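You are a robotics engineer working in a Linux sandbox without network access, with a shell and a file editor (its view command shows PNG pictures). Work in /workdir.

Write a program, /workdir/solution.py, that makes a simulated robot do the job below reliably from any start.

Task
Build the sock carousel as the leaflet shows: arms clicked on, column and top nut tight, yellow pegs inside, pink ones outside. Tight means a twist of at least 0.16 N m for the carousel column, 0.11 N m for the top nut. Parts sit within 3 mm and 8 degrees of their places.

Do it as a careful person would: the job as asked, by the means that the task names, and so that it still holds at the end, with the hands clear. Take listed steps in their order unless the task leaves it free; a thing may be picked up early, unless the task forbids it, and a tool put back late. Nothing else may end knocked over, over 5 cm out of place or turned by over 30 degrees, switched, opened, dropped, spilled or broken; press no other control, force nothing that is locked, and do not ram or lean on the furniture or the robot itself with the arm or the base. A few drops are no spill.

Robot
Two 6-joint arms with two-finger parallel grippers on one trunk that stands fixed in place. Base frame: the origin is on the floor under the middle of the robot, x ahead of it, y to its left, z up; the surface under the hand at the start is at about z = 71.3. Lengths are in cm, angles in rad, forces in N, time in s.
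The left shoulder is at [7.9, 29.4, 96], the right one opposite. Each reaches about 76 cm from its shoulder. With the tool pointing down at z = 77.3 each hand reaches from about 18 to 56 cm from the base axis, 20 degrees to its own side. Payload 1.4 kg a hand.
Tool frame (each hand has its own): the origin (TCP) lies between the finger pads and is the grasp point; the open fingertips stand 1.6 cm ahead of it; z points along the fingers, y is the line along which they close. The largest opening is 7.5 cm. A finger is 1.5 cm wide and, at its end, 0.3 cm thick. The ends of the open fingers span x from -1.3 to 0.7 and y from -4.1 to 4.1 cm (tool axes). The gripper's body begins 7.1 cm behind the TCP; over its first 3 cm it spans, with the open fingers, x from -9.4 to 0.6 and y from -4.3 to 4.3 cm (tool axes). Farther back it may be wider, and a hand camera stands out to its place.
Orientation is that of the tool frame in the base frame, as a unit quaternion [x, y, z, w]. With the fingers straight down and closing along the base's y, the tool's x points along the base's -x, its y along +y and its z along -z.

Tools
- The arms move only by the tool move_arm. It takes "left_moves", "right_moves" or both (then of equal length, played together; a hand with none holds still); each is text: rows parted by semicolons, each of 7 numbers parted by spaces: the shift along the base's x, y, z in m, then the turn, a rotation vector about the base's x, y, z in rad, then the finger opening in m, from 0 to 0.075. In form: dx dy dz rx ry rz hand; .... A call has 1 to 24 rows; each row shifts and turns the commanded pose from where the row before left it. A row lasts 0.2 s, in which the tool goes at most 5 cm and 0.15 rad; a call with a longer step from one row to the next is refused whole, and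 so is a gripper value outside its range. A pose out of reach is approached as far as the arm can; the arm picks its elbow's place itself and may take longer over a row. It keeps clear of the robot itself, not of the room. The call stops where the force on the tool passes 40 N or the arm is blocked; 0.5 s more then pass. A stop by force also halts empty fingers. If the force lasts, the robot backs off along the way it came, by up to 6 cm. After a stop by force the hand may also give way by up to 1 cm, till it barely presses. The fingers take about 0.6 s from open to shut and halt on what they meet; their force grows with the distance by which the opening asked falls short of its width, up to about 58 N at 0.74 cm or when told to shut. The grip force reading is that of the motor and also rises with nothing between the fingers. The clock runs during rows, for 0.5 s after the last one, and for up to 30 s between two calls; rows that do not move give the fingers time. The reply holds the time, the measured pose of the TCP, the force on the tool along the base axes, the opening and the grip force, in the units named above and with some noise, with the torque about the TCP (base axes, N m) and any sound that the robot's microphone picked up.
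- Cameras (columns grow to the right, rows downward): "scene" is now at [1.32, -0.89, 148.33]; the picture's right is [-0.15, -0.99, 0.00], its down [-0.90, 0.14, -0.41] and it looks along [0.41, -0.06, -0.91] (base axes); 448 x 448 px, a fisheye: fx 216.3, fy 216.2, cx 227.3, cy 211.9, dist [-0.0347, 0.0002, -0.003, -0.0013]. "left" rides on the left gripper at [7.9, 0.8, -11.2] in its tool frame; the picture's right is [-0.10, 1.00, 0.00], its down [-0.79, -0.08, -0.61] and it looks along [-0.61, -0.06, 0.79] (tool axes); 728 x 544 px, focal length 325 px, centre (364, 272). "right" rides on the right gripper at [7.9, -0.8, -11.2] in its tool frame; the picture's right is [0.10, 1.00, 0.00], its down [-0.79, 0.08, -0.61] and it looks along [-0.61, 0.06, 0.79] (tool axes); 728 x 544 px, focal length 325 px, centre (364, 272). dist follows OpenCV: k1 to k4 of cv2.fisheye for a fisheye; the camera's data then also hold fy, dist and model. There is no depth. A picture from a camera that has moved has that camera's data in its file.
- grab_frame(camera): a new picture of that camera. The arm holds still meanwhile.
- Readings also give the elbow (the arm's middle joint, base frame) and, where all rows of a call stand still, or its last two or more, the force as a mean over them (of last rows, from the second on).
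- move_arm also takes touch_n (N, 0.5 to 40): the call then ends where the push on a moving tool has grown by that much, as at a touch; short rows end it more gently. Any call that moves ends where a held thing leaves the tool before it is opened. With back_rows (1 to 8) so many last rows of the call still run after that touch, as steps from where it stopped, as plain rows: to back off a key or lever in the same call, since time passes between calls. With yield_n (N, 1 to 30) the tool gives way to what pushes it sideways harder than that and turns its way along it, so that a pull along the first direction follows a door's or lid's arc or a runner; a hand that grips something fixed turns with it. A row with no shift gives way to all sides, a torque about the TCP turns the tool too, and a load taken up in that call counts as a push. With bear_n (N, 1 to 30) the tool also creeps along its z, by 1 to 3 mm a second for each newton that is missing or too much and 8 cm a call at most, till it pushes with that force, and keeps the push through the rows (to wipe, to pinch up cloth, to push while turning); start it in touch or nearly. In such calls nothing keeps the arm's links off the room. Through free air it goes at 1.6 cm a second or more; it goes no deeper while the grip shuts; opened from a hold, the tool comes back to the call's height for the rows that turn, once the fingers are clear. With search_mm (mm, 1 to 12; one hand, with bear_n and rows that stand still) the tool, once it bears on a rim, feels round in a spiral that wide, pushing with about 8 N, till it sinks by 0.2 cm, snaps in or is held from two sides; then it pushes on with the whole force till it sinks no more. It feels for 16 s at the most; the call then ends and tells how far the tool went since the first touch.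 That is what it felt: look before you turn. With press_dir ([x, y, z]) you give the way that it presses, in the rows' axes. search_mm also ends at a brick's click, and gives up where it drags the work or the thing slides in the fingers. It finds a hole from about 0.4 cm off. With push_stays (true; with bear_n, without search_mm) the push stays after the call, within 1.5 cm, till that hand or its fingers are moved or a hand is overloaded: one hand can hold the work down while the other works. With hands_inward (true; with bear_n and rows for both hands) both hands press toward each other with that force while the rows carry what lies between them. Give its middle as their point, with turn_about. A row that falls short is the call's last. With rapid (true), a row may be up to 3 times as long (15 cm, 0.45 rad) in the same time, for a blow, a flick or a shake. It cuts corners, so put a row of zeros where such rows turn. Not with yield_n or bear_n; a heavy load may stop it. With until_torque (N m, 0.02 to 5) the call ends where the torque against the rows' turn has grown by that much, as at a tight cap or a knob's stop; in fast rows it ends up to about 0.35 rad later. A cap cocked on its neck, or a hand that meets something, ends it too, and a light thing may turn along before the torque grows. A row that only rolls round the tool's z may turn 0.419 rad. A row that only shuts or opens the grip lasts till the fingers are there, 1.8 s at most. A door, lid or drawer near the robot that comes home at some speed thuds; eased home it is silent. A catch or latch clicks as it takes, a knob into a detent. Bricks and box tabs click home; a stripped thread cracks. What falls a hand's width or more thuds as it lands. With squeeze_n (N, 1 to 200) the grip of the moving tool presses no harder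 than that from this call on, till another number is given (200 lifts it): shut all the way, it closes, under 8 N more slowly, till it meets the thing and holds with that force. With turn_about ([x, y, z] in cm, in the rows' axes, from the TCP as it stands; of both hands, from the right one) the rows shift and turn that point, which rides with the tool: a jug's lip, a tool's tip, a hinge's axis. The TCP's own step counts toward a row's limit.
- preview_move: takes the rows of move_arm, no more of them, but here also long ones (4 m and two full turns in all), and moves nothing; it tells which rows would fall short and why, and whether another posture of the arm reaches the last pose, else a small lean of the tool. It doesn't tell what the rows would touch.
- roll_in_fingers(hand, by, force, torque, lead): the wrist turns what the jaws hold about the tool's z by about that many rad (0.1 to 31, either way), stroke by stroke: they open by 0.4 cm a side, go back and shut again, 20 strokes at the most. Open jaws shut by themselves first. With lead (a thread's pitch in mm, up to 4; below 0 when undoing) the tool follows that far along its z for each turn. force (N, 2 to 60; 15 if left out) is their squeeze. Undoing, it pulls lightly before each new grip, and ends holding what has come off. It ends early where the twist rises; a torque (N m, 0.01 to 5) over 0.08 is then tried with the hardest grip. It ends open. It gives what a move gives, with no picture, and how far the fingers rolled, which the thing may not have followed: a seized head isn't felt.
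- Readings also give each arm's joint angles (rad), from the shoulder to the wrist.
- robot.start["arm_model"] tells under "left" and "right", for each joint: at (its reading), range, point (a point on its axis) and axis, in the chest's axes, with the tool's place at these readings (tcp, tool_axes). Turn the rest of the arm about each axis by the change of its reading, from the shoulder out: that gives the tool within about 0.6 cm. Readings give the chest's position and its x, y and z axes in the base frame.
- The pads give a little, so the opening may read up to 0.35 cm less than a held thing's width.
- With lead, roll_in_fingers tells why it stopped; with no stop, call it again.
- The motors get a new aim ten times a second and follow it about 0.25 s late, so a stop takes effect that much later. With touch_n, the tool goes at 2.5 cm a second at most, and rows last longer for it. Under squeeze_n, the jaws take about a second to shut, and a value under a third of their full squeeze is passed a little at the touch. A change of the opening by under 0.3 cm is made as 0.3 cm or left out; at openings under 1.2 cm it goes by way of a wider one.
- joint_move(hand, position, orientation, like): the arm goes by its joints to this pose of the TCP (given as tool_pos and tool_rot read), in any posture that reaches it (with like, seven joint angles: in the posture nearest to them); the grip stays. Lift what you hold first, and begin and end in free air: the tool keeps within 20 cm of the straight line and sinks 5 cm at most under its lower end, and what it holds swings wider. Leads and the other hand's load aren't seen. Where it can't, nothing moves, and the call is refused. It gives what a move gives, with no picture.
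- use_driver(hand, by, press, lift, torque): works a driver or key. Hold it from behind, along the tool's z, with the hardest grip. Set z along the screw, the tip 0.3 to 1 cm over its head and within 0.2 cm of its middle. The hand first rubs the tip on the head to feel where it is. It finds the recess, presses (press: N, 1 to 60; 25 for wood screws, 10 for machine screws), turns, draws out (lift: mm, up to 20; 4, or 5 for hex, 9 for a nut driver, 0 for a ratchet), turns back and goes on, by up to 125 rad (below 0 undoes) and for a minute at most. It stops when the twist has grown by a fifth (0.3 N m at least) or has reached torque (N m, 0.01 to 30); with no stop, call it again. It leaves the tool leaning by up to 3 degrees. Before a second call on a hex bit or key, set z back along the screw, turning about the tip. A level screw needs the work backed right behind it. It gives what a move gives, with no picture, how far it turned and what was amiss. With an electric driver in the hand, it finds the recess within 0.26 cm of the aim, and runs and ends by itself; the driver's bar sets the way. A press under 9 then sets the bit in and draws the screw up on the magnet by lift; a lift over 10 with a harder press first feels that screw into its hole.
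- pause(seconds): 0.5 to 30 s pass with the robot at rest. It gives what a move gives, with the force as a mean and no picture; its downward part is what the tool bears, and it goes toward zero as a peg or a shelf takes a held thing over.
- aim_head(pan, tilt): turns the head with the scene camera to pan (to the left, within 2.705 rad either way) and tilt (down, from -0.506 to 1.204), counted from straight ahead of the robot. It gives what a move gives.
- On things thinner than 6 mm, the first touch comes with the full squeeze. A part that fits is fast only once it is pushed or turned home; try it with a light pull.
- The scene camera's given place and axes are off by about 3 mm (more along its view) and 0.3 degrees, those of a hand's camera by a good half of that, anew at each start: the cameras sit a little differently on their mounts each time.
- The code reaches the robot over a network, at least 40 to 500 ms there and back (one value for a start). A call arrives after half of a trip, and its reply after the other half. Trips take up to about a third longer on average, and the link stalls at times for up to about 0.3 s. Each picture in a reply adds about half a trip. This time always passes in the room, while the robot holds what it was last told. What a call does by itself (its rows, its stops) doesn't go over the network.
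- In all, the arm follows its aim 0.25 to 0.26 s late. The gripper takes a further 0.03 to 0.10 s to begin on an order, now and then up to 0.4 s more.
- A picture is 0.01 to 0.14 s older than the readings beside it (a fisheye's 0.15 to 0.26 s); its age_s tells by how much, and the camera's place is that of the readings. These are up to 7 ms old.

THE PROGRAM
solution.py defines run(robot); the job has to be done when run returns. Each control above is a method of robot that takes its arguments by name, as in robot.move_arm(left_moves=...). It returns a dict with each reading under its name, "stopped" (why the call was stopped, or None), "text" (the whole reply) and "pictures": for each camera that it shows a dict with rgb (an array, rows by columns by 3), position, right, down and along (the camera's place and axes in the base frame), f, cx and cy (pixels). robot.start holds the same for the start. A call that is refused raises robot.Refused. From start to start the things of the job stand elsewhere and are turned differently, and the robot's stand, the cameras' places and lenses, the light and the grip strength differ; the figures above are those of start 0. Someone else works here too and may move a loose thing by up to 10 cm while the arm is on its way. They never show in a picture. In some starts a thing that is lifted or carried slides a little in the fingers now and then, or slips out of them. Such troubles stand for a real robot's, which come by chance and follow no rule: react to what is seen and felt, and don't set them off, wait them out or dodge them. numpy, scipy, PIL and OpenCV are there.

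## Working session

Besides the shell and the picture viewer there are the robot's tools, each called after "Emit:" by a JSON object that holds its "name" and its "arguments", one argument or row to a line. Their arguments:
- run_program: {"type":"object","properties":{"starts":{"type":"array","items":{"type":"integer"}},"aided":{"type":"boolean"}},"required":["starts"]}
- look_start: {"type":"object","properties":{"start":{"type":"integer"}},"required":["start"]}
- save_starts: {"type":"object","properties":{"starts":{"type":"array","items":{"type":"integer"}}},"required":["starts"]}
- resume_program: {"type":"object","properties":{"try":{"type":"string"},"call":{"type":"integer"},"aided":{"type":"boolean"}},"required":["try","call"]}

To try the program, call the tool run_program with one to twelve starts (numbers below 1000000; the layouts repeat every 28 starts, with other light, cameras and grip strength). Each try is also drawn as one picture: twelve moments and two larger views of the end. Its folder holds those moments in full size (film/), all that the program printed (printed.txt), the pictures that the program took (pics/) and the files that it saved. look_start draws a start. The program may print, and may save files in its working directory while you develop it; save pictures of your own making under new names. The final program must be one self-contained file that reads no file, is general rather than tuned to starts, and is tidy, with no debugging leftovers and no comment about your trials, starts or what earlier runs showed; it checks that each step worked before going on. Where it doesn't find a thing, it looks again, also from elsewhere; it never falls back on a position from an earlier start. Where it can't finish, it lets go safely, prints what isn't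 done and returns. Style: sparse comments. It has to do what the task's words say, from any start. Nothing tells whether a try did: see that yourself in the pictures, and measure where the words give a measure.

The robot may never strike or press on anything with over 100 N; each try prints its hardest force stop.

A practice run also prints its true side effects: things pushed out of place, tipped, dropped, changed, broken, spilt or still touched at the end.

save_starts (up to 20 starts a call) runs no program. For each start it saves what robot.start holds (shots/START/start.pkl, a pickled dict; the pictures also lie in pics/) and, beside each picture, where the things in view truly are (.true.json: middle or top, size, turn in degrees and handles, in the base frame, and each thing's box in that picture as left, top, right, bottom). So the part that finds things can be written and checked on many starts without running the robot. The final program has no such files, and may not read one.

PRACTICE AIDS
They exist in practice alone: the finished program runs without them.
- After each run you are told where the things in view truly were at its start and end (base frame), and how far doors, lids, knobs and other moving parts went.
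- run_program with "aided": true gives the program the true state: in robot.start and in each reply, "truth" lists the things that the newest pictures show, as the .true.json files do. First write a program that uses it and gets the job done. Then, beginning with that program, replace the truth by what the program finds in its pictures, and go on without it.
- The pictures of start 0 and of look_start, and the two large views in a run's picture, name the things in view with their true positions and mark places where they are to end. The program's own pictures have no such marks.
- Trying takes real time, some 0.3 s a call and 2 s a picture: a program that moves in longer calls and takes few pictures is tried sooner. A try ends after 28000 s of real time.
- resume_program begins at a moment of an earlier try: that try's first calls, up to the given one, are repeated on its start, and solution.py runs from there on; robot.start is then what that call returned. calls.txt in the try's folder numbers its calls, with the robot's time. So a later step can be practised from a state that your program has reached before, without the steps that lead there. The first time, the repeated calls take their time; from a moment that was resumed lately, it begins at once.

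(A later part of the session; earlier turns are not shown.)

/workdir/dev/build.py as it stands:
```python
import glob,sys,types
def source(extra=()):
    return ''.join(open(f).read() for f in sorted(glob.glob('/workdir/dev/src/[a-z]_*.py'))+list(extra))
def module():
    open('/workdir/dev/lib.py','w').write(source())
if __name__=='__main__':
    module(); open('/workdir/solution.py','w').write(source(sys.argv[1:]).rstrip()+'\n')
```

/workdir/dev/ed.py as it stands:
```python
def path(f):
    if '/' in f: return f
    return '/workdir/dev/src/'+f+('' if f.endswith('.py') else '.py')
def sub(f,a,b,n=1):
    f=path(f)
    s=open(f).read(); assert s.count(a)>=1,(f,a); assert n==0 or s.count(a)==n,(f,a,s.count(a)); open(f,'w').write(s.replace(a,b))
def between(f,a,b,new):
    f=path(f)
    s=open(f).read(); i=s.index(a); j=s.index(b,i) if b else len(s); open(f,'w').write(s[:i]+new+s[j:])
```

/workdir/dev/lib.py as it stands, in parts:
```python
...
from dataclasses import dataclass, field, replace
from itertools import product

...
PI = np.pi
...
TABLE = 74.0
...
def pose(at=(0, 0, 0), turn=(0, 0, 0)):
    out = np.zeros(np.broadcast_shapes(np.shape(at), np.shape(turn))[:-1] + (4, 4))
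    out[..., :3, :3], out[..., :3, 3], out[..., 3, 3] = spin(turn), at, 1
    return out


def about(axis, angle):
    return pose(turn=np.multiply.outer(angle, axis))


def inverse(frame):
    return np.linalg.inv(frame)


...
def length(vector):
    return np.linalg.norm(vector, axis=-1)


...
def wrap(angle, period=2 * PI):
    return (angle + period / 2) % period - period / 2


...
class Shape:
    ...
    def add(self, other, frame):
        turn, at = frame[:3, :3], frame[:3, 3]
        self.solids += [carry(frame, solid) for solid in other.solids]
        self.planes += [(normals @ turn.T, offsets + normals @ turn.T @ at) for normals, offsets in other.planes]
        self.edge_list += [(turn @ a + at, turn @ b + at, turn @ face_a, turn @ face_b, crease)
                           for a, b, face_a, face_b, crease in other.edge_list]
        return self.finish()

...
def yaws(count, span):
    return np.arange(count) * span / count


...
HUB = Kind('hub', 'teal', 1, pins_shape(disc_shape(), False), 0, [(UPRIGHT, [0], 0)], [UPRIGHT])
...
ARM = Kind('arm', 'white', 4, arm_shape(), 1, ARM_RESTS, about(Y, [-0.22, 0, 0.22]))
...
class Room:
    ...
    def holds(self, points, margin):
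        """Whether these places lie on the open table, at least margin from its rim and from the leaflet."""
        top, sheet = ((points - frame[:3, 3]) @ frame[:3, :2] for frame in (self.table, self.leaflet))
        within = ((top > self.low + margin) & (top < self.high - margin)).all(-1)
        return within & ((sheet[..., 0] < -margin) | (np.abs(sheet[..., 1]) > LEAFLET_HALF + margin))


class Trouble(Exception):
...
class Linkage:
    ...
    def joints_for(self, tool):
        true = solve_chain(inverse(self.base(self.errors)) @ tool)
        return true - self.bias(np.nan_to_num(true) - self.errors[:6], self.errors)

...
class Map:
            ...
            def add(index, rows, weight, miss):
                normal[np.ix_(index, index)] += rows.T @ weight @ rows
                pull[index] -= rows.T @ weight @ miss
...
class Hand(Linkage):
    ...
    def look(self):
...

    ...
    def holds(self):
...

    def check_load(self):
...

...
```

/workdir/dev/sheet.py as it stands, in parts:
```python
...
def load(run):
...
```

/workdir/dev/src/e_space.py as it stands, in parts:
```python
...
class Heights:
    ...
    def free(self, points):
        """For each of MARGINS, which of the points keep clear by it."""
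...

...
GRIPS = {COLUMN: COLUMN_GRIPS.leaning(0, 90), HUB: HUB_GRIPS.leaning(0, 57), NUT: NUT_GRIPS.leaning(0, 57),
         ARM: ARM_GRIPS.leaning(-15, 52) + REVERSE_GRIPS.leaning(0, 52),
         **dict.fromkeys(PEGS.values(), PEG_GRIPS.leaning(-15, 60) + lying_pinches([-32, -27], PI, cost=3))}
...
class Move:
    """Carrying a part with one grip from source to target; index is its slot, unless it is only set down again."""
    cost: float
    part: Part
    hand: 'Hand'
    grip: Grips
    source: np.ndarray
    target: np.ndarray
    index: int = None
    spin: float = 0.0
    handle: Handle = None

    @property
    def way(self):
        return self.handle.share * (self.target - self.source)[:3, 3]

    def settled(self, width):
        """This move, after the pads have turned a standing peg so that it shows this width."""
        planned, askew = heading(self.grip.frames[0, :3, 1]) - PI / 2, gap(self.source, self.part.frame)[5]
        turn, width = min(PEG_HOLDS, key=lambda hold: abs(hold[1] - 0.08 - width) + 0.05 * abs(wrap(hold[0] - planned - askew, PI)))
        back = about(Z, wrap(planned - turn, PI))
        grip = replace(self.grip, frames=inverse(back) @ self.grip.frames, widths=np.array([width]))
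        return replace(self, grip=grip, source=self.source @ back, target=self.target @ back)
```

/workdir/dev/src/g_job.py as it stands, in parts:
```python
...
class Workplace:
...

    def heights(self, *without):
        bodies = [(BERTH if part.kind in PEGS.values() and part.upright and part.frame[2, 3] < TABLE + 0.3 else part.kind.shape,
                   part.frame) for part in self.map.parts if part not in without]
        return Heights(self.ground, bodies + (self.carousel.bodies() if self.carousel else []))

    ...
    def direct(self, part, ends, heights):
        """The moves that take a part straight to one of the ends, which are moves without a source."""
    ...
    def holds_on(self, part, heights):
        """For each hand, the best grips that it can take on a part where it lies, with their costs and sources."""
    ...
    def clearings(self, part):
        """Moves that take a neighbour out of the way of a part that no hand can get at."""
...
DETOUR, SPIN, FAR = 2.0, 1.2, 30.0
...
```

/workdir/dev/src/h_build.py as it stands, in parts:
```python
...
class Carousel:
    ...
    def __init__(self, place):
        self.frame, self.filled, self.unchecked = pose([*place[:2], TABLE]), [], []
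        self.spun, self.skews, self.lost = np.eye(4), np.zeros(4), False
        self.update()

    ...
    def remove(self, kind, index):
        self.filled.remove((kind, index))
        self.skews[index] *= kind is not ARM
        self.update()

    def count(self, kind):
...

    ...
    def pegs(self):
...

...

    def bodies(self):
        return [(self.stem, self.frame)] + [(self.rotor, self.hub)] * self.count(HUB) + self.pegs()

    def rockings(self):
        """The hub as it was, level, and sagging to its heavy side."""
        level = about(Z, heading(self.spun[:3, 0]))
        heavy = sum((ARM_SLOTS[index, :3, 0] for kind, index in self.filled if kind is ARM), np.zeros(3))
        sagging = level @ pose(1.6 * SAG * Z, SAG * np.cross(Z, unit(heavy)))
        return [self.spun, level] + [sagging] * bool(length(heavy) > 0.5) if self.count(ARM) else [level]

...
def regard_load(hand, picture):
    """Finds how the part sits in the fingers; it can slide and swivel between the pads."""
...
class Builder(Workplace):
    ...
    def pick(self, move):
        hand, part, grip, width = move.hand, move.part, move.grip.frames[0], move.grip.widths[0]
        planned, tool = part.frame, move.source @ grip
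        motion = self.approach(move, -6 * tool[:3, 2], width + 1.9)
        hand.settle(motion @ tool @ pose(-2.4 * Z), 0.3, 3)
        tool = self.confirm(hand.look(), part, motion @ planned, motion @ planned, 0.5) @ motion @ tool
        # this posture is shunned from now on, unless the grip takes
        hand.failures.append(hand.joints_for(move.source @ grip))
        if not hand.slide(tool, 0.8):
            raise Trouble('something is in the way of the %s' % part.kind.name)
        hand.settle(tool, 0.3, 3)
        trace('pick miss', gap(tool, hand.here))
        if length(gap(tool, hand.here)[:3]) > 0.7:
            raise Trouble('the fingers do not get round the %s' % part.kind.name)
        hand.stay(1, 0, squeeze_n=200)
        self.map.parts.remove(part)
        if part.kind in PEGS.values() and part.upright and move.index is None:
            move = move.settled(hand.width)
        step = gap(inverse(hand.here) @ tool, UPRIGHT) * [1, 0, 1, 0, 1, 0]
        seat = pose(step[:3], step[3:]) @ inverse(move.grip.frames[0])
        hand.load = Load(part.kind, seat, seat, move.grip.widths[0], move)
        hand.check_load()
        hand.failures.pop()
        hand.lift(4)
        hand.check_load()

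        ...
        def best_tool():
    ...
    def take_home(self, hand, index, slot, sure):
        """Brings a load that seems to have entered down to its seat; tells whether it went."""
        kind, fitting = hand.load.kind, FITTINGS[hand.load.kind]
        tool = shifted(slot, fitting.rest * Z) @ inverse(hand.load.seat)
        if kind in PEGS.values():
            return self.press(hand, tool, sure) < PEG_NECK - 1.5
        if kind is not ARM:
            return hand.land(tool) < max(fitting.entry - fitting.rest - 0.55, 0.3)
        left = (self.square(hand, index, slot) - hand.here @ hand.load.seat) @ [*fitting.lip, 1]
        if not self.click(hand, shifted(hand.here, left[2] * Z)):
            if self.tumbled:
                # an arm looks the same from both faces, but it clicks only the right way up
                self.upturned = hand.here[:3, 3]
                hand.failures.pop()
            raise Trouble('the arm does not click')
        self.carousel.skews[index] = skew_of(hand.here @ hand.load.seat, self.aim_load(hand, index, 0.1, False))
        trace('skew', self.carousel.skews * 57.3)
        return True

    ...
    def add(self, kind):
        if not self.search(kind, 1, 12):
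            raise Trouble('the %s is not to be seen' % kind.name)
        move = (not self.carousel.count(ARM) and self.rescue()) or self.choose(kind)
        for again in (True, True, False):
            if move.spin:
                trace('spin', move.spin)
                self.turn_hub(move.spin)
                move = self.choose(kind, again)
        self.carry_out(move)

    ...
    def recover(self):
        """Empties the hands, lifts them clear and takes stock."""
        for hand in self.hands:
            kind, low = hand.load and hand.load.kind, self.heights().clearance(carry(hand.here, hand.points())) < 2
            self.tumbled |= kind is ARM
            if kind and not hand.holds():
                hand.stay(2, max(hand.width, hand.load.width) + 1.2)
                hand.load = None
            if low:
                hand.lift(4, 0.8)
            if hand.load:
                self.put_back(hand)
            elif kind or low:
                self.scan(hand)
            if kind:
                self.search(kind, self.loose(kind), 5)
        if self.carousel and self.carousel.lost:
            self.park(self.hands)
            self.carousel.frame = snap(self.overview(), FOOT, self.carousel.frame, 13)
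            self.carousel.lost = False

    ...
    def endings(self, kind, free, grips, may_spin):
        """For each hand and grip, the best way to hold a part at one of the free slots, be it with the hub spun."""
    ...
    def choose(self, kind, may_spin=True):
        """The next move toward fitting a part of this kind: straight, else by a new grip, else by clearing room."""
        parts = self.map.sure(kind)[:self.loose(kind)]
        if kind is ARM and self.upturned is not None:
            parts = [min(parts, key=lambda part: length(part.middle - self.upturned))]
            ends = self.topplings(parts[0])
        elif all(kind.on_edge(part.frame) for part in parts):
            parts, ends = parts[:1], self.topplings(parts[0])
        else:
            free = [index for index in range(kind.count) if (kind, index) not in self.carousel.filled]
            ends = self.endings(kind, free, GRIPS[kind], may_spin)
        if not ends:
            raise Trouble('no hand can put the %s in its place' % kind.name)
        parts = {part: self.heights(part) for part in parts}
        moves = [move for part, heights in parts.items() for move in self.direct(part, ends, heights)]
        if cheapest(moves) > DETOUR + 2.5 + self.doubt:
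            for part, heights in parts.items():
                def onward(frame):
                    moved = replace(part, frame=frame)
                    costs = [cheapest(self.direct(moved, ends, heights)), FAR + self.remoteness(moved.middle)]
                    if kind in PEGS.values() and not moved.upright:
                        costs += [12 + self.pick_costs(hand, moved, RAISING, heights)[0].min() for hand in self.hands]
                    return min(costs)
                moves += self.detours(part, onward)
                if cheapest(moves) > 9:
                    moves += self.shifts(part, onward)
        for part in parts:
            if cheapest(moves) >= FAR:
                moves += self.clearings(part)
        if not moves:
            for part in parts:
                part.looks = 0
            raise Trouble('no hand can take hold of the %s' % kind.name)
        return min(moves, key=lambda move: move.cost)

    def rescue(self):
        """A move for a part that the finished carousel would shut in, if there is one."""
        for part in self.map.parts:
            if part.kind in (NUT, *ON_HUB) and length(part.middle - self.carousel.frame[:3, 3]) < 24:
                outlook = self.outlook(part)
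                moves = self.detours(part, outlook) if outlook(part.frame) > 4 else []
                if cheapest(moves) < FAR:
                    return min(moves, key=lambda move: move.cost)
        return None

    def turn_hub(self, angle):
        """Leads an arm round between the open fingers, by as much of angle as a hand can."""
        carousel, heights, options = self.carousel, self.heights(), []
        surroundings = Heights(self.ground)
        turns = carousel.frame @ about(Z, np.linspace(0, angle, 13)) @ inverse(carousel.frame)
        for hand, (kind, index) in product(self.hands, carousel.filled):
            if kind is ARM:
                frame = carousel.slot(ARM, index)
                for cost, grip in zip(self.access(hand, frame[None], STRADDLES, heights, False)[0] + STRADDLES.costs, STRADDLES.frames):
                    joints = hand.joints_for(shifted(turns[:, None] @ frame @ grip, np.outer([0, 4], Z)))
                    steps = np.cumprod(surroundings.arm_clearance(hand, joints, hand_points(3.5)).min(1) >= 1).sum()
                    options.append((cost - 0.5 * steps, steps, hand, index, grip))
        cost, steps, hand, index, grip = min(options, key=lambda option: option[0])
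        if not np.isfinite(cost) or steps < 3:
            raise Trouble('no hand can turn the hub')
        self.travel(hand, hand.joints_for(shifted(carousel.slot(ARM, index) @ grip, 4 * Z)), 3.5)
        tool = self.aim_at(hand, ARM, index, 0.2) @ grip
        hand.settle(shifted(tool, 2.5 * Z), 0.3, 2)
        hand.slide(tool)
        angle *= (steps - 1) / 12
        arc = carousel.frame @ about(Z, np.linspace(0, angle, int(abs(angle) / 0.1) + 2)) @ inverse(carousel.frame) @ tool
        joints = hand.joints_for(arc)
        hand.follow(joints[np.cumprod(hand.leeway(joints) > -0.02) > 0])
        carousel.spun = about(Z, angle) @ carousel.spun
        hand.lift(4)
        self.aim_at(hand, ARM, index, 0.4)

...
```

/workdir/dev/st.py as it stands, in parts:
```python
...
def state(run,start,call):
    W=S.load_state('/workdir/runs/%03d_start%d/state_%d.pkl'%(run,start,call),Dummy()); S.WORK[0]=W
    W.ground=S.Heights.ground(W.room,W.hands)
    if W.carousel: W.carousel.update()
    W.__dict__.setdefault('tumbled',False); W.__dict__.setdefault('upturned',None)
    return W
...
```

```bash
cd /workdir && sed -n 135,400p dev/src/c_vision.py
```

```text
    """Distance along each normal to the nearest strong edge, and its strength. Blur is even only in linear light."""
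    steps = np.arange(-reach - 2, reach + 2.01, 0.5)
    along = np.c_[-normals[:, 1], normals[:, 0]]
    profile = 0
    for side in (-1, 0, 1):
        at = np.float32(pixels[:, None] + steps[:, None] * normals[:, None] + side * along[:, None])
        profile = profile + cv2.remap(picture.rgb, at[..., 0], at[..., 1], cv2.INTER_LINEAR) / 3
    rise, steps = length(profile[:, 4:] - profile[:, :-4]) * 95 / picture.light, steps[2:-2]
    peak = np.zeros_like(rise)
    peak[:, 1:-1] = (rise[:, 1:-1] >= rise[:, :-2]) & (rise[:, 1:-1] > rise[:, 2:])
    best = (rise * peak * np.exp(-0.8 * (steps / reach) ** 2)).argmax(1).clip(1, len(steps) - 2)
    rows, linear = np.arange(len(best)), profile ** picture.gamma
    a, b, c = (length(linear[rows, best + k + 4] - linear[rows, best + k]) for k in (-1, 0, 1))
    return steps[best] + (0.25 * (a - c) / np.minimum(a - 2 * b + c, -1e-6)).clip(-0.8, 0.8), (rise * peak)[rows, best]


def edge_rows(picture, shape, frame, reach):
    """For each visible edge point: its miss in pixels, how a nudge of the shape moves it, strength and share."""
    eye = point(inverse(frame), picture.eye)
    points, directions, share = shape.edges(eye, 4 * length(eye - shape.middle) / picture.focal)
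    points, directions = carry(frame, points), directions @ frame[:3, :3].T
    keep = picture.shows(points, shape)
    if keep.sum() < 6:
        return np.zeros(0), np.zeros((0, 6)), np.zeros(0), np.zeros(0)
    points, directions = points[keep], directions[keep]
    pixels = picture.project(points)
    along = unit(picture.project(points + 1e-3 * directions) - pixels)
    normals = np.c_[-along[:, 1], along[:, 0]]
    miss, strength = find_edges(picture, pixels, normals, reach)
    slope = np.c_[normals * picture.focal, -(normals * (pixels - picture.centre)).sum(1)]
    slope = slope / picture.depth(points)[:, None] @ picture.camera[:3, :3].T
    return miss, np.c_[slope, np.cross(points - frame[:3, 3], slope)], strength, share[keep]


def stiffness(spread, axes=np.eye(3)):
    return both(axes) @ np.diag(1.0 / np.square(spread)) @ both(axes).T


@dataclass
class Fit:
    """frame with the information and pull of the edges about it, and the share of edges that were met."""
    frame: np.ndarray
    information: np.ndarray
    pull: np.ndarray
    met: float
    count: float


def fit(pictures, shape, start, prior, centre=None, reaches=(5, 4, 3, 2, 2)):
    """Moves a shape from start until its edges lie on those of the pictures; prior holds it to centre."""
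    frame, centre = start, start if centre is None else centre
    for reach in reaches:
        miss, rows, strength, share = map(np.concatenate, zip(*(edge_rows(p, shape, frame, reach) for p in pictures)))
        step, rest = np.zeros(6), miss
        for _ in range(4):
            weight = share * np.minimum(strength / 25, 1) ** 2 / (1 + (3 * rest / reach) ** 2) ** 2
            information, pull = rows.T @ (rows * weight[:, None]), rows.T @ (weight * miss)
            step = np.linalg.solve(information + prior, pull + prior @ gap(centre, frame))
            rest = miss - rows @ step
        frame = nudge(frame, step)
    met = (share * (np.abs(rest) < 0.9) * np.minimum(strength / 15, 1)).sum() / (share.sum() + 1)
    return Fit(frame, information, pull - information @ step, met, share.sum())


def agreement(picture, shape, frame, reach):
    """How well the shape's edges, as they stand, lie on edges of the picture."""
    miss, _, strength, share = edge_rows(picture, shape, frame, reach)
    return (share * np.tanh(strength / 15) * np.exp(-2 * (miss / reach) ** 2)).sum() / (share.sum() + 10)


def hunt(picture, shape, frame, reach):
    """The few poses up to reach across the picture in which the shape's edges agree best."""
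    ticks = np.linspace(-reach, reach, 11)
    trials = shifted(frame, np.array(list(product(ticks, ticks))) @ picture.camera[:3, :2].T)
    return sorted(trials, key=lambda trial: -agreement(picture, shape, trial, 5))[:4]


def coverage(picture, kind, frame):
    """Shares of the outline that are in view and of the right colour, and of its border that is so too or is known ground."""
    if picture.depth(carry(frame, kind.shape.corners)).min() < 2:
        return 0, 0, 0, 0
    corner, size = picture.window(kind.shape, frame, 8)
    body = picture.draw(kind.shape, frame, corner, size)
    core = grow(picture.draw(kind.shape, frame, corner, size, holes=True), -1)
    border = grow(body, 5) & ~grow(body, 2)
    free, colour, table, props = (crop(mask, corner, size) > 0 for mask in
                                  (picture.free, picture.masks[kind.colour], picture.masks['table'], picture.props))

    def share(mask, region):
        return (mask & region).sum() / (region.sum() + 1e-3)
    return share(free, body), share(colour, core & free), share(colour, border & free), share(table | props, border & (free | props))


def match_outline(picture, kind, frames, evidence, reach):
    """Slides each pose's outline over the evidence; gives the best score and shift in pixels for each."""
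    middle = picture.project(point(frames[0], kind.shape.middle))
    extent = max(np.abs(picture.project(carry(frame, kind.shape.corners)) - middle).max() for frame in frames[::2])
    scale = min(1.0, 30 / extent)
    half, reach = int(extent * scale) + 5, int(reach * scale) + 2
    corner = middle + 0.5 - (half + reach) / scale
    warp = np.float32([[scale, 0, (0.5 - corner[0]) * scale - 0.5], [0, scale, (0.5 - corner[1]) * scale - 0.5]])
    patch = cv2.warpAffine(evidence, warp, (2 * (half + reach),) * 2)
    found = []
    for frame in frames:
        body = picture.draw(kind.shape, frame, corner + reach / scale, (2 * half, 2 * half), scale, holes=True)
        border = grow(body, 3) & ~body
        template = np.float32(body / (body.sum() + 1) - border / (border.sum() + 1))
        _, score, _, best = cv2.minMaxLoc(cv2.matchTemplate(patch, template, cv2.TM_CCORR))
        found.append((score, (np.array(best) - reach) / scale))
    return found


def snap(picture, kind, frame, reach):
    """Slides a pose sideways by up to reach, until its outline covers the part's colour."""
    colour, table = (picture.masks[name] & picture.free for name in (kind.colour, 'table'))
    middle = point(frame, kind.shape.middle)
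    if picture.depth(carry(frame, kind.shape.corners)).min() < 2:
        return frame
    (score, shift), = match_outline(picture, kind, [frame], np.float32(colour + 0.45 * ~(colour | table)),
                                    reach * picture.focal / picture.depth(middle))
    return shifted(frame, picture.cast(picture.project(middle) + shift, middle[2]) - middle) if score > 0.4 else frame


@dataclass
class Sighting:
    kind: Kind
    frame: np.ndarray
    fit: Fit
    score: float
    seen: float
    vote: float
    perched: bool
    part: 'Part' = None


def lying_at(kind, rest, yaw, place, lift=0.0):
    frame = kind.shape.on_table(about(Z, yaw) @ rest)
    return shifted(frame, (place - point(frame, kind.shape.middle)) * (X + Y) + lift * Z)


def in_block(picture, place):
    return any(shape is BLOCK.shape and (np.abs(point(inverse(frame), place)) < shape.corners.max(0) - 0.9)[:2].all()
               for shape, frame, _ in picture.covers)


def guesses(picture, kind, evidence, pixel, reach, area, perched):
    every_yaw = max((turns for _, turns, _ in kind.rests), key=len)
    for rest, turns, handicap in [(tilt, every_yaw, 0.12) for tilt in kind.perches] if perched else kind.rests:
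        height = point(kind.shape.on_table(rest), kind.shape.middle)[2]
        lift = max(0, TABLE + 2.4 - height) if perched else 0
        place = picture.cast(pixel, height + lift)
        if not kind.shape.radius + 1 < picture.depth(place) < (40 if perched or kind is ARM and handicap else 150):
            continue
        first = lying_at(kind, rest, 0, place, lift)
        if not 0.3 < area / (picture.draw(kind.shape, first).sum() + 1) < 6:
            continue
        frames = pose(place) @ about(Z, np.array(turns)) @ pose(-place) @ first
        found = match_outline(picture, kind, frames, evidence, reach)
        best = np.argmax([score for score, _ in found])
        if found[best][0] > 0.35:
            middle = pixel + found[best][1]
            if rest is UPRIGHT and kind in PEGS.values() and in_block(picture, picture.cast(middle, height + BLOCK_FLOOR)):
                lift = BLOCK_FLOOR
            frame = lying_at(kind, rest, turns[best], picture.cast(middle, height + lift), lift)
            yield frame, handicap
            if kind is COLUMN and len(turns) > 1:
                yield lying_at(kind, rest, turns[best] + PI, point(frame @ END_FOR_END, kind.shape.middle), lift), handicap


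END_FOR_END = pose(COLLAR_TOP * Z, PI * X)
COLUMN_BODY = Shape().solid(ring(1.65, 0), ring(1.65, COLLAR_TOP))


def spindle_sign(picture, frame):
    """Positive if the column's thin spindle is seen where this pose has it, negative if it is seen to be missing."""
    axis = carry(frame, np.outer(np.linspace(COLLAR_TOP + 0.15, SPINDLE_TOP - 0.2, 12), Z))
    lanes = axis + np.outer([0, -0.5, 0.5], unit(np.cross(frame[:3, 2], axis[0] - picture.eye)))[:, None]
    index, pixels, masks = picture.index(lanes), picture.project(lanes), picture.masks
    hidden = grow(picture.draw(COLUMN_BODY, frame), 1) | masks['pink'] | masks['yellow'] | masks['wood']
    shown = (picture.shows(lanes.reshape(-1, 3)).reshape(3, -1) & ~hidden[index]).all(0)
    along = unit(pixels[0, -1] - pixels[0, 0])
    miss, strength = find_edges(picture, pixels[1:].reshape(-1, 2), np.tile([-along[1], along[0]], (24, 1)), 2.5)
    edges = (np.tanh(strength / 20) * np.exp(-(miss / 2) ** 2)).reshape(2, -1).sum(0)
    return shown @ (edges - 0.7 - 0.5 * (masks['table'] | masks['teal'])[index][0]) / max(shown.sum(), 6)


def match_holes(picture, frame):
    """An arm's pose near frame, perhaps end for end, in which its bright top and dark holes match best."""
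    grid = np.dstack(np.meshgrid(np.arange(-80, 81), np.arange(-24, 25), ARM_TOP * 10)) / 10
    face = np.abs(grid[12:-12, 28:-28, :2])
    pattern = np.float32((face < [ARM_END, 0.85]).all(2)) * 0.6 + 0.4
    for rim, _ in ARM.shape.holes:
        pattern[(np.abs(grid[12:-12, 28:-28] - rim.mean(0)) <= np.ptp(rim, axis=0) / 2 + 0.01).all(2)] = 0
    options = []
    for trial in frame @ about(Z, np.linspace(-0.2, 0.2, 11)):
        spots = carry(trial, grid)
        at = np.float32(picture.project(spots))
        light = cv2.remap(picture.rgb, at[..., 0], at[..., 1], cv2.INTER_LINEAR).min(2)
        shown = picture.free[picture.index(spots)] & (light > 0)
        light = np.float32(np.where(shown, light, 0.8 * np.percentile(light * shown, 90)))
        for flip in (0, 1):
            scores = cv2.matchTemplate(light, pattern[:, ::1 - 2 * flip].copy(), cv2.TM_CCOEFF)
            _, score, _, best = cv2.minMaxLoc(scores)
            options.append((score, trial @ pose([best[0] / 10 - 2.8, best[1] / 10 - 1.2, 0], PI * flip * Z)))
    return max(options, key=lambda option: option[0])[1]


def judge(picture, kind, guess, handicap, slack, perched=False):
    """Fits and scores a guess; one that is perched may take any height and tilt."""
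    guess, give = match_holes(picture, guess) if kind is ARM and guess[2, 2] > 0.5 else guess, slack + 2 * perched
    prior = stiffness([1 + perched, 1 + perched, 0.03 + give, *[0.005 + give / 12] * 2, 0.3])
    result = fit([picture], kind.shape, guess, prior, reaches=(7, 6) * perched + (5, 4, 3, 2, 2))
    seen, inside, outside, ground = coverage(picture, kind, result.frame)
    score = (inside - outside + result.met) / 2 - handicap - max(0, 0.25 - ground) * 2 - max(0, 0.7 - seen)
    score -= 0.03 * ((result.frame[2, 3] - guess[2, 3]) / (0.1 + give)) ** 2
    score -= 0.2 * perched * max(0, TABLE - 0.5 - carry(result.frame, kind.shape.corners)[:, 2].min())
    vote = 0.0
    if kind is COLUMN and guess[2, 2] < 0.5:
        vote = spindle_sign(picture, result.frame) - spindle_sign(picture, result.frame @ END_FOR_END)
    middle = point(result.frame, kind.shape.middle)
    place = picture.cast(picture.project(middle), point(guess, kind.shape.middle)[2])
    frame = about(Z, gap(result.frame, guess)[5]) @ guess
    frame = result.frame if perched else shifted(frame, place - point(frame, kind.shape.middle))
    return Sighting(kind, frame, result, score + 0.1 * min(vote, 0), seen, vote, perched)


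def is_credible(sighting):
    """An unusual pose needs better evidence."""
    if sighting.kind.on_edge(sighting.frame):
        return sighting.score > 0.75
    return not sighting.perched or min(sighting.seen, sighting.fit.met) > 0.72


def detect(picture, room, slack, kinds, strays=(), tumbled=False):
    """The parts on the table in a picture whose camera is known to within slack. Strays may also be perched, and
    an arm that has tumbled may lie on its edge."""
    sightings = []
    for colour in dict.fromkeys(kind.colour for kind in kinds):
        mask = picture.masks[colour] & picture.free
        if colour == 'white':
            mask &= ~picture.draw(LEAFLET, room.leaflet)
        mask = grow(grow(grow(mask, 1), -2), 1)
        evidence = np.float32(mask) + 0.45 * (~picture.free | picture.masks['pink'] | picture.masks['yellow']) * ~mask
        evidence = cv2.GaussianBlur(np.float32(evidence), (0, 0), 0.7)
        for _ in range(3):
            count, labels, boxes, centres = cv2.connectedComponentsWithStats(np.uint8(mask))
            for k in range(1, count):
                area, blob, options = boxes[k, 4], labels == k, []
                if area < 50 or not room.holds(picture.cast(centres[k], TABLE + 1), -1.5 - 2 * slack):
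                    continue
                for perched, kind in [(False, kind) for kind in kinds] + [(True, kind) for kind in strays]:
                    if kind.colour == colour and not (perched and any(option.score > 0.8 for option in options)):
                        for guess, handicap in guesses(picture, kind, evidence, centres[k], boxes[k, 2:4].max() / 2, area, perched):
                            options.append(judge(picture, kind, guess, handicap, slack, perched))
                            if kind is ARM and not perched and (not tumbled or max(one.score for one in options) > 0.88):
                                break
                best = max(filter(is_credible, options), key=lambda option: option.score, default=None)
                if best and best.score > 0.5 and room.holds(best.frame[:3, 3], -0.5 - 2 * slack):
                    sightings.append(best)
                    taken = grow(picture.draw(best.kind.shape, best.fit.frame), 3)
                    evidence[taken] = np.minimum(evidence[taken], 0.3)
                    blob &= taken
                mask &= ~blob
            mask = grow(grow(mask, -2), 2)
    return sightings
```

```bash
cd /workdir && sed -n 159,270p dev/src/d_arm.py
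```

```text
class Map:
    """The loose things on the table. Seeing them from many postures also reveals the arms' errors."""

    def __init__(self, room, arms):
        self.room, self.arms, self.parts, self.views, self.clock = room, arms, [], [], 0

    def of(self, kind):
        return [part for part in self.parts if part.kind is kind]

    def sure(self, kind):
        return [part for part in self.of(kind) if part.looks and part.merit > 0.5]

    def put(self, kind, frame, merit, old=None):
        self.parts = [part for part in self.parts if part is not old] + [Part(kind, frame, merit, looks=1, rest=frame)]

    def prune(self, loose):
        """Drops doubles, and doubtful parts beyond the number of their kind that is loose."""
        ranked, self.parts = sorted(self.parts, key=lambda part: -part.merit), []
        for part in ranked:
            spare = len(self.sure(part.kind)) >= loose(part.kind) and part.merit < 0.7
            if not spare and not any(part.overlaps(other) for other in self.parts):
                self.parts.append(part)

    def common_shift(self, sightings, slack):
        offers = [(part.middle - point(s.frame, s.kind.shape.middle), k)
                  for k, s in enumerate(sightings) for part in self.of(s.kind)]
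        offers = [(shift * (X + Y), k) for shift, k in offers if length(shift) < max(5 * slack, 2)]

        def support(shift):
            near = [(k, length(other - shift)) for other, k in offers]
            return sum(max(np.exp(-d * d / 2) for j, d in near if j == k) for k in {k for k, _ in near})
        return max([np.zeros(3)] + [shift for shift, _ in offers], key=lambda s: support(s) - 0.1 * length(s))

    def absorb(self, picture, sightings, slack):
        self.clock += 1
        shift, news = self.common_shift(sightings, slack), []
        for sighting in sightings:
            frame, kind = shifted(sighting.frame, shift), sighting.kind
            middle = point(frame, kind.shape.middle)
            depth, sight = picture.depth(middle), unit(middle - picture.eye)
            merit = sighting.score * min(1, sighting.seen + 0.1) * min(1, 25 / depth, abs(sight[2]) / 0.45) ** 0.5
            if kind is COLUMN and self.outvoted(frame, sighting.vote, slack + 0.02 * depth):
                continue
            same = [part for part in self.of(kind)
                    if part.seen_at < self.clock and self.agrees(part, frame, slack + 0.02 * depth, sight)]
            sighting.part = min(same, key=lambda other: length(other.middle - middle), default=None)
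            if sighting.part:
                sighting.part.merit, sighting.part.seen_at = max(sighting.part.merit, merit), self.clock
                sighting.part.votes += sighting.vote
                if sighting.score > 0.8 and slack < 0.5 and picture.view.arm and not sighting.perched:
                    sighting.part.rest, sighting.part.perched = kind.like(frame, sighting.part.frame), False
            else:
                news.append((sighting, Part(kind, frame, merit, self.clock, rest=frame, votes=sighting.vote, perched=sighting.perched)))
        if slack <= 0.5:
            self.parts = [part for part in self.parts if part.seen_at == self.clock
                          or not self.is_gone(picture, replace(part, frame=shifted(part.frame, -shift)))]
        for sighting, part in news:
            rivals = [other for other in self.parts if self.clash(picture, part, other, slack)]
            sure = sighting.score > 0.75 and sighting.seen > 0.8 and part.merit > 0.6 and part.kind is not BLOCK
            if all(other.seen_at < self.clock and (sure or part.merit > 0.9 * other.merit) for other in rivals):
                self.parts = [other for other in self.parts if other not in rivals] + [part]
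                sighting.part = part
        for sighting in sightings:
            if sighting.part:
                sighting.part.looks += picture.view.arm is not None
                if sighting.score > 0.65 and (picture.view.arm is not None or sighting.kind not in PEGS.values()):
                    picture.view.notes.append(measurement(picture, sighting, sighting.part))
        if picture.view.notes:
            self.views.append(picture.view)

    def outvoted(self, frame, vote, slack):
        """Whether a column is known to lie the other way round; if this vote tips the scale, that one is dropped."""
        for part in self.of(COLUMN):
            if self.agrees(part, frame @ END_FOR_END, slack):
                part.votes, part.seen_at = part.votes - vote, self.clock
                if part.votes >= 0:
                    return True
                self.parts.remove(part)
        return False

    def clash(self, picture, new, old, slack):
        """Whether the two would stand in each other's place, or are drawn from the same patch of the picture."""
        if length(new.middle - old.middle) > new.kind.shape.radius + old.kind.shape.radius + 3:
            return False
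        if new.overlaps(old):
            return True
        if new.kind.colour != old.kind.colour or old.seen_at == self.clock:
            return False
        a, b = (picture.draw(part.kind.shape, part.frame) for part in (new, old))
        return (a & b).sum() > 0.4 * min(a.sum(), b.sum()) or length(new.middle - old.middle) < 1.2 + 0.7 * slack

    @staticmethod
    def agrees(part, frame, slack, sight=np.zeros(3)):
        kind = part.kind
        step = gap(kind.like(frame, part.frame), part.frame)
        step[:3] -= 0.75 * (step[:3] @ sight) * sight
        return (length(step[3:]) < 0.15 + 0.5 / kind.shape.radius
                and length(step[:3]) < 0.2 + 1.2 * slack + (part.looks < 2))

    @staticmethod
    def is_gone(picture, part):
        shape = part.kind.shape
        if not 2 + shape.radius < picture.depth(part.middle) < 45:
            return False
        body = picture.draw(shape, part.frame)
        shown = body & picture.free
        return (shown.sum() > max(60, 0.4 * body.sum()) and picture.masks['table'][shown].mean() > 0.6
                and picture.masks[part.kind.colour][shown].mean() < 0.3)

    def adjust(self, rounds=3):
        """Least squares over the arms' errors and the parts' poses, with each camera's own jitter folded in."""
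        parts = list({note[0]: None for view in self.views for note in view.notes})
```

```bash
cd /workdir && cat > /tmp/e.py <<'E'
from ed import *
sub('g_job',"    def heights(self, *without):","    def heights(self, *without, spin=0.0):")
sub('g_job',"(self.carousel.bodies() if self.carousel else []))","(self.carousel.bodies(spin) if self.carousel else []))")
between('h_build',"    def bodies(self):","    def rockings(self)",'''    def turned(self, angle):
        return self.frame @ about(Z, angle) @ inverse(self.frame)

    def bodies(self, spin=0.0):
        spinning = [(self.rotor, self.hub)] * self.count(HUB) + self.pegs()
        return [(self.stem, self.frame)] + [(shape, self.turned(spin) @ frame) for shape, frame in spinning]

''')
sub('h_build',"turns = carousel.frame @ about(Z, np.linspace(0, angle, 13)) @ inverse(carousel.frame)","turns = carousel.turned(np.linspace(0, angle, 13))")
sub('h_build',"arc = carousel.frame @ about(Z, np.linspace(0, angle, int(abs(angle) / 0.1) + 2)) @ inverse(carousel.frame) @ tool\n        joints = hand.joints_for(arc)","joints = hand.joints_for(carousel.turned(np.linspace(0, angle, int(abs(angle) / 0.1) + 2)) @ tool)")
sub('h_build',"""        moves = [move for part, heights in parts.items() for move in self.direct(part, ends, heights)]
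""","""        moves = sorted((move for part in parts for move in self.direct(part, ends, parts[part])), key=lambda move: move.cost)
        moves = list(islice((move for move in moves if any(self.direct(move.part, [move], self.heights(move.part, spin=move.spin)))), 1))
""")
sub('h_build',"""                moves += self.clearings(part)
""","""                moves += self.clearings(part) + (self.uncoverings(part) if may_spin else [])
""")
sub('h_build',"""    def rescue(self):""","""    def uncoverings(self, part):
        \"\"\"Turns of the hub that let a hand get at a part under its arms.\"\"\"
        def effort(spin):
            return min((costs[0] for _, _, costs, _ in self.holds_on(part, self.heights(part, spin=spin))), default=FAR)
        if length(part.middle - self.carousel.frame[:3, 3]) > 24 or effort(0) < FAR:
            return []
        spins = wrap(yaws(24, 2 * PI))
        efforts = np.array([effort(spin) for spin in spins])
        costs = SPIN + 0.5 * np.abs(spins) + efforts + 0.1 * (np.roll(efforts, 1) + np.roll(efforts, -1))
        return [Move(cost, part, None, None, None, None, spin=spin) for cost, spin in zip(costs, spins) if cost < FAR]

    def rescue(self):""")
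# only a real fall can turn an arm over
sub('h_build',"""            self.tumbled |= kind is ARM
            if kind and not hand.holds():
""","""            if kind and not hand.holds():
                self.tumbled |= kind is ARM
""")
sub('h_build',"            if self.tumbled:\n","            if self.tumbled or self.doubt > 2:\n")
sub('h_build',"""        hand.check_load()
        regard_load(hand, hand.look())
        tool = best_tool()""","""        hand.check_load()
        self.tumbled |= regard_load(hand, hand.look()) < 0.6 and load.kind is ARM
        tool = best_tool()""")
sub('h_build',"""            raise Trouble('the %s is not to be seen' % kind.name)
        move = (not""","""            # one that seemed to have come off may be in its place after all
            if kind in self.carousel.missed:
                self.carousel.missed.remove(kind)
                for index in self.carousel.free(kind):
                    self.carousel.add(kind, index)
            raise Trouble('the %s is not to be seen' % kind.name)
        move = (not""")
sub('h_build',"self.frame, self.filled, self.unchecked = pose([*place[:2], TABLE]), [], []","self.frame, self.filled, self.unchecked, self.missed = pose([*place[:2], TABLE]), [], [], set()")
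sub('h_build',"""        self.filled.remove((kind, index))
        self.skews[index] *= kind is not ARM
""","""        self.filled.remove((kind, index))
        self.missed.add(kind)
        self.skews[index] *= kind is not ARM
""")
sub('h_build',"""    @property
    def hub(self):""","""    def free(self, kind):
        return [index for index in range(kind.count) if (kind, index) not in self.filled]

    @property
    def hub(self):""")
sub('h_build',"""            free = [index for index in range(kind.count) if (kind, index) not in self.carousel.filled]
            ends = self.endings(kind, free, GRIPS[kind], may_spin)""","""            ends = self.endings(kind, self.carousel.free(kind), GRIPS[kind], may_spin)""")
sub('a_geom',"from itertools import product","from itertools import islice, product")
E
dev/py /tmp/e.py; grep -n "setdefault" dev/*.py | cut -c1-200; cat dev/go;  grep -n "def boot" -A16 dev/devrun.py dev/xlib.py | cut -c1-200
```

```text
dev/ba1.py:12:            key=(t['name'],tuple(t['centre'])); objs.setdefault(key,dict(name=t['name'],T0=thingT(t),x=np.zeros(6))); v['objs'].append(key)
dev/colstat.py:28:            k=(cv2.erode(m,np.ones((4,4)))>0)&~gm; acc.setdefault(n,[]).append(F[k])
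dev/colstat.py:29:        k=(cv2.dilate(allm,np.ones((61,61)))>0)&~(cv2.dilate(allm,np.ones((31,31)))>0)&~gm; acc.setdefault('table',[]).append(F[k])
dev/moved.py:10:        for t in e['r'].get('truth') or []: things.setdefault(t['name'],[]).append(t)
dev/moved.py:14:                c=np.array(t['centre']); old=last.setdefault(name,[])
dev/st.py:13:    W.__dict__.setdefault('tumbled',False); W.__dict__.setdefault('upturned',None)
dev/xlib.py:21:    W.__dict__.setdefault('tumbled',False); W.__dict__.setdefault('upturned',None); W.doubt=0
dev/xlib.py:22:    if W.carousel: W.carousel.__dict__.setdefault('lost',False)
dev/xlib.py:23:    for h in W.hands: h.__dict__.setdefault('failures',[]); h.__dict__.setdefault('last_held',np.full(3,-100.)); h.__dict__.setdefault('usual_leads',np.array([-FRICTION,FRICTION]))
dev/xlib.py:24:    if W.carousel: W.carousel.__dict__.setdefault('skews',np.zeros(4)); W.carousel.__dict__.setdefault('unchecked',[]); W.carousel.update()
#!/bin/bash
# dev/go [RUN CALL [code]] : build solution.py that resumes from a saved state (or runs from the start)
cd /workdir
if [ -n "$1" ]; then d=$(ls -d runs/$(printf %03d ${1%%.*})_start$( [[ $1 == *.* ]] && echo ${1##*.} || echo '*')); echo $d; boot="robot,W=boot(robot,'/workdir/$d/state_$2.pkl')"; else boot="robot=Logged(robot); W=WORK[0]=Builder(robot)"; fi
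cat > /tmp/main.py <<EOT
def run(robot):
    $boot
    try:
        ${3:-W.build()}
    except Exception: traceback.print_exc(file=sys.stdout)
    robot.save()
EOT
python3 dev/build.py dev/devrun.py dev/xlib.py /tmp/x.py /tmp/main.py && python3 -c "import solution" && python3 -m pyflakes solution.py 2>/dev/null | head
dev/xlib.py:13:def boot(robot,path):
dev/xlib.py-14-    import re
dev/xlib.py-15-    robot=Logged(robot,int(re.findall(r'(\d+)\.pkl',path)[0])); W=load_state(path,robot); WORK[0]=W
dev/xlib.py-16-    for h in W.hands:
dev/xlib.py-17-        if not hasattr(h,'gears'): h.gears=np.tanh((h.aim-h.reading)/0.003); h.heard=''
dev/xlib.py-18-    for v in W.map.views:
dev/xlib.py-19-        if not hasattr(v,'gears'): v.gears=None if v.lag is None else np.tanh(v.lag/0.003); W.map.old=True
dev/xlib.py-20-    if W.map.__dict__.pop('old',0): W.map.adjust()
dev/xlib.py-21-    W.__dict__.setdefault('tumbled',False); W.__dict__.setdefault('upturned',None); W.doubt=0
dev/xlib.py-22-    if W.carousel: W.carousel.__dict__.setdefault('lost',False)
dev/xlib.py-23-    for h in W.hands: h.__dict__.setdefault('failures',[]); h.__dict__.setdefault('last_held',np.full(3,-100.)); h.__dict__.setdefault('usual_leads',np.array([-FRICTION,FRICTION]))
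dev/xlib.py-24-    if W.carousel: W.carousel.__dict__.setdefault('skews',np.zeros(4)); W.carousel.__dict__.setdefault('unchecked',[]); W.carousel.update()
dev/xlib.py-25-    if hasattr(W.room,'frame'):
dev/xlib.py-26-        L=pickle.load(open(path.rsplit('/',1)[0]+'/log.pkl','rb')); p=[e['r']['pictures']['scene'] for e in L['log'] if e['kw'].get('camera')=='scene'][0]
dev/xlib.py-27-        W.room=W.map.room=Room(plan_view(dict(p,rgb=cv2.imdecode(p['rgb'],1)))); W.ground=Heights.ground(W.room,W.hands)
dev/xlib.py-28-    W.ground=Heights.ground(W.room,W.hands)
dev/xlib.py-29-    return robot,W
```

```bash
cd /workdir && cat > /tmp/e.py <<'E'
from ed import *
sub('h_build',"                self.carousel.missed.remove(kind)\n","")
E
dev/py /tmp/e.py; sed -i "22s/.*/    if W.carousel: W.carousel.__dict__.setdefault('lost',False); W.carousel.__dict__.setdefault('missed',set())/" dev/xlib.py; sed -i "s/    if W.carousel: W.carousel.update()/    if W.carousel: W.carousel.update(); W.carousel.__dict__.setdefault('missed',set())/" dev/st.py; ls runs/066_start62/film; tail -12 runs/066_start62/trace.txt | cut -c1-200; tail -3 runs/066_start62/calls.txt | cut -c1-200
```

```text
00_0s.png
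01_50s.png
02_94s.png
03_163s.png
04_240s.png
05_373s.png
06_519s.png
07_756s.png
08_884s.png
09_1094s.png
10_1278s.png
11_1527s.png
[871] inspect pink peg 0 0.01 met 0.62 51.78 colour 0.74 0.58
[871]    arm 0.89 49.00 [ 0.13  0.48  0.01 -0.   -0.01  0.  ]
[871] inspect pink peg 1 0.01 met 0.35 40.44 colour 0.70 0.41
   [876] met 0.89/147 0.56/323 dz 0.02 spun [ 0.    0.01 -0.01] [  0.8  -0.4 163.8] [(73.0, 0)] 
[876]    arm 0.85 69.00 [-0.12  0.03  0.03  0.   -0.   -0.01]
[876] inspect yellow peg 1 1.10 met 0.31 49.43 colour 0.83 0.70
[876]    arm 0.85 69.00 [-0.12  0.03  0.03  0.   -0.   -0.01]
[876] inspect pink peg 1 0.12 met 0.84 60.37 colour 0.97 0.46
   [878] met 0.84/141 0.66/265 dz 0.05 spun [ 0.01 -0.06  0.01] [  0.4   0.1 163. ] [(73.0, 0)] 
[878]    arm 0.88 47.00 [ 0.01  0.01 -0.    0.   -0.   -0.  ]
[878] inspect yellow peg 1 0.04 met 0.90 29.20 colour 0.99 0.38
[878] unseen 0
878 1519.9 s grab_frame
879 1526.2 s move_arm
880 1527.2 s move_arm
```

View /workdir/runs/066_start62/film.png

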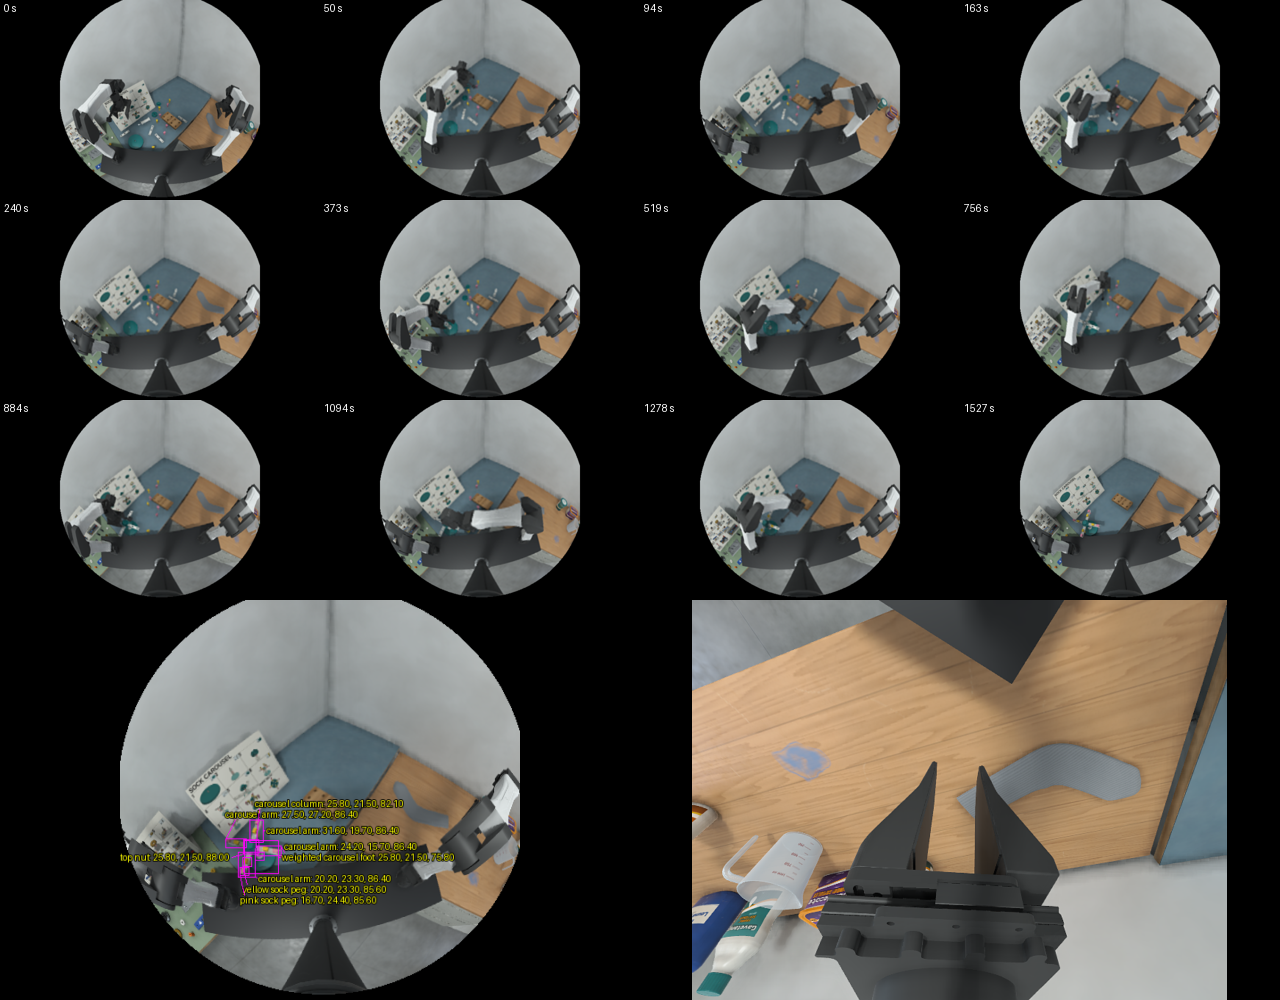

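```bash
cd /workdir && python3 - <<'E'
import glob,json,re
out=[]
for d in sorted(glob.glob('shots/*'),key=lambda s:int(s.split('/')[1])):
    best=None
    for f in glob.glob(d+'/**/*.true.json',recursive=True):
        J=json.load(open(f)); J=J if isinstance(J,list) else J.get('things',J)
        for t in J:
            if 'foot' in t['name']: best=t.get('centre') or t.get('middle')
    out.append((int(d.split('/')[1]),best and best[:2]))
print(out)
E
grep -h "press 6" runs/06[0-6]_start*/trace.txt /dev/null -m1 -H | sed 's/.*start\([0-9]*\).*\[(\[\([0-9.]*\), \([-0-9.]*\), 82.*/\1:\2,\3/' | tr '\n' ' ' | cut -c1-1500
```

```text
[(0, [32.7, 24.5]), (1, [37.8, 6.1]), (2, [28.6, 16.6]), (3, [37.8, -7.3]), (4, [28.9, 16.9]), (5, [36.6, -19.8]), (6, [25.9, 21.5]), (7, [36.9, 9.7]), (8, [41.0, -8.5]), (9, [38.4, 6.6]), (10, [39.4, 8.0]), (11, [26.4, 16.9]), (12, [31.2, 19.4]), (13, [28.0, 23.6]), (14, [46.6, 6.4]), (15, [35.2, 22.9]), (16, [34.1, 19.3]), (17, [34.3, -4.1]), (18, [27.9, 24.0]), (19, [37.2, 22.4]), (20, [32.2, 23.9]), (21, [38.0, 16.8]), (22, [35.2, 18.6]), (23, [31.0, 19.2]), (24, [27.1, 26.0]), (25, [23.6, 21.5]), (26, [29.6, 15.0]), (27, [34.2, 18.5]), (28, [32.7, 24.5]), (29, [37.8, 6.1]), (30, [28.6, 16.6]), (31, [37.8, -7.3])]
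29:37.7,6.0 33:36.6,-19.8 34:25.9,21.5 39:26.3,16.9 41:28.0,23.6 44:34.0,19.3 46:33.3,25.0 49:38.0,16.8 51:31.0,19.2 63:36.9,9.7 68:31.2,19.3 70:46.6,6.5 75:37.2,22.4 77:38.0,16.8 83:34.1,18.5 56:32.7,24.5 57:37.8,6.1 59:38.5,-7.5 60:28.9,16.9 61:36.6,-19.8 62:25.8,21.4 64:41.0,-8.5 80:27.3,25.6 81:23.6,21.4 82:29.6,15.1 
```

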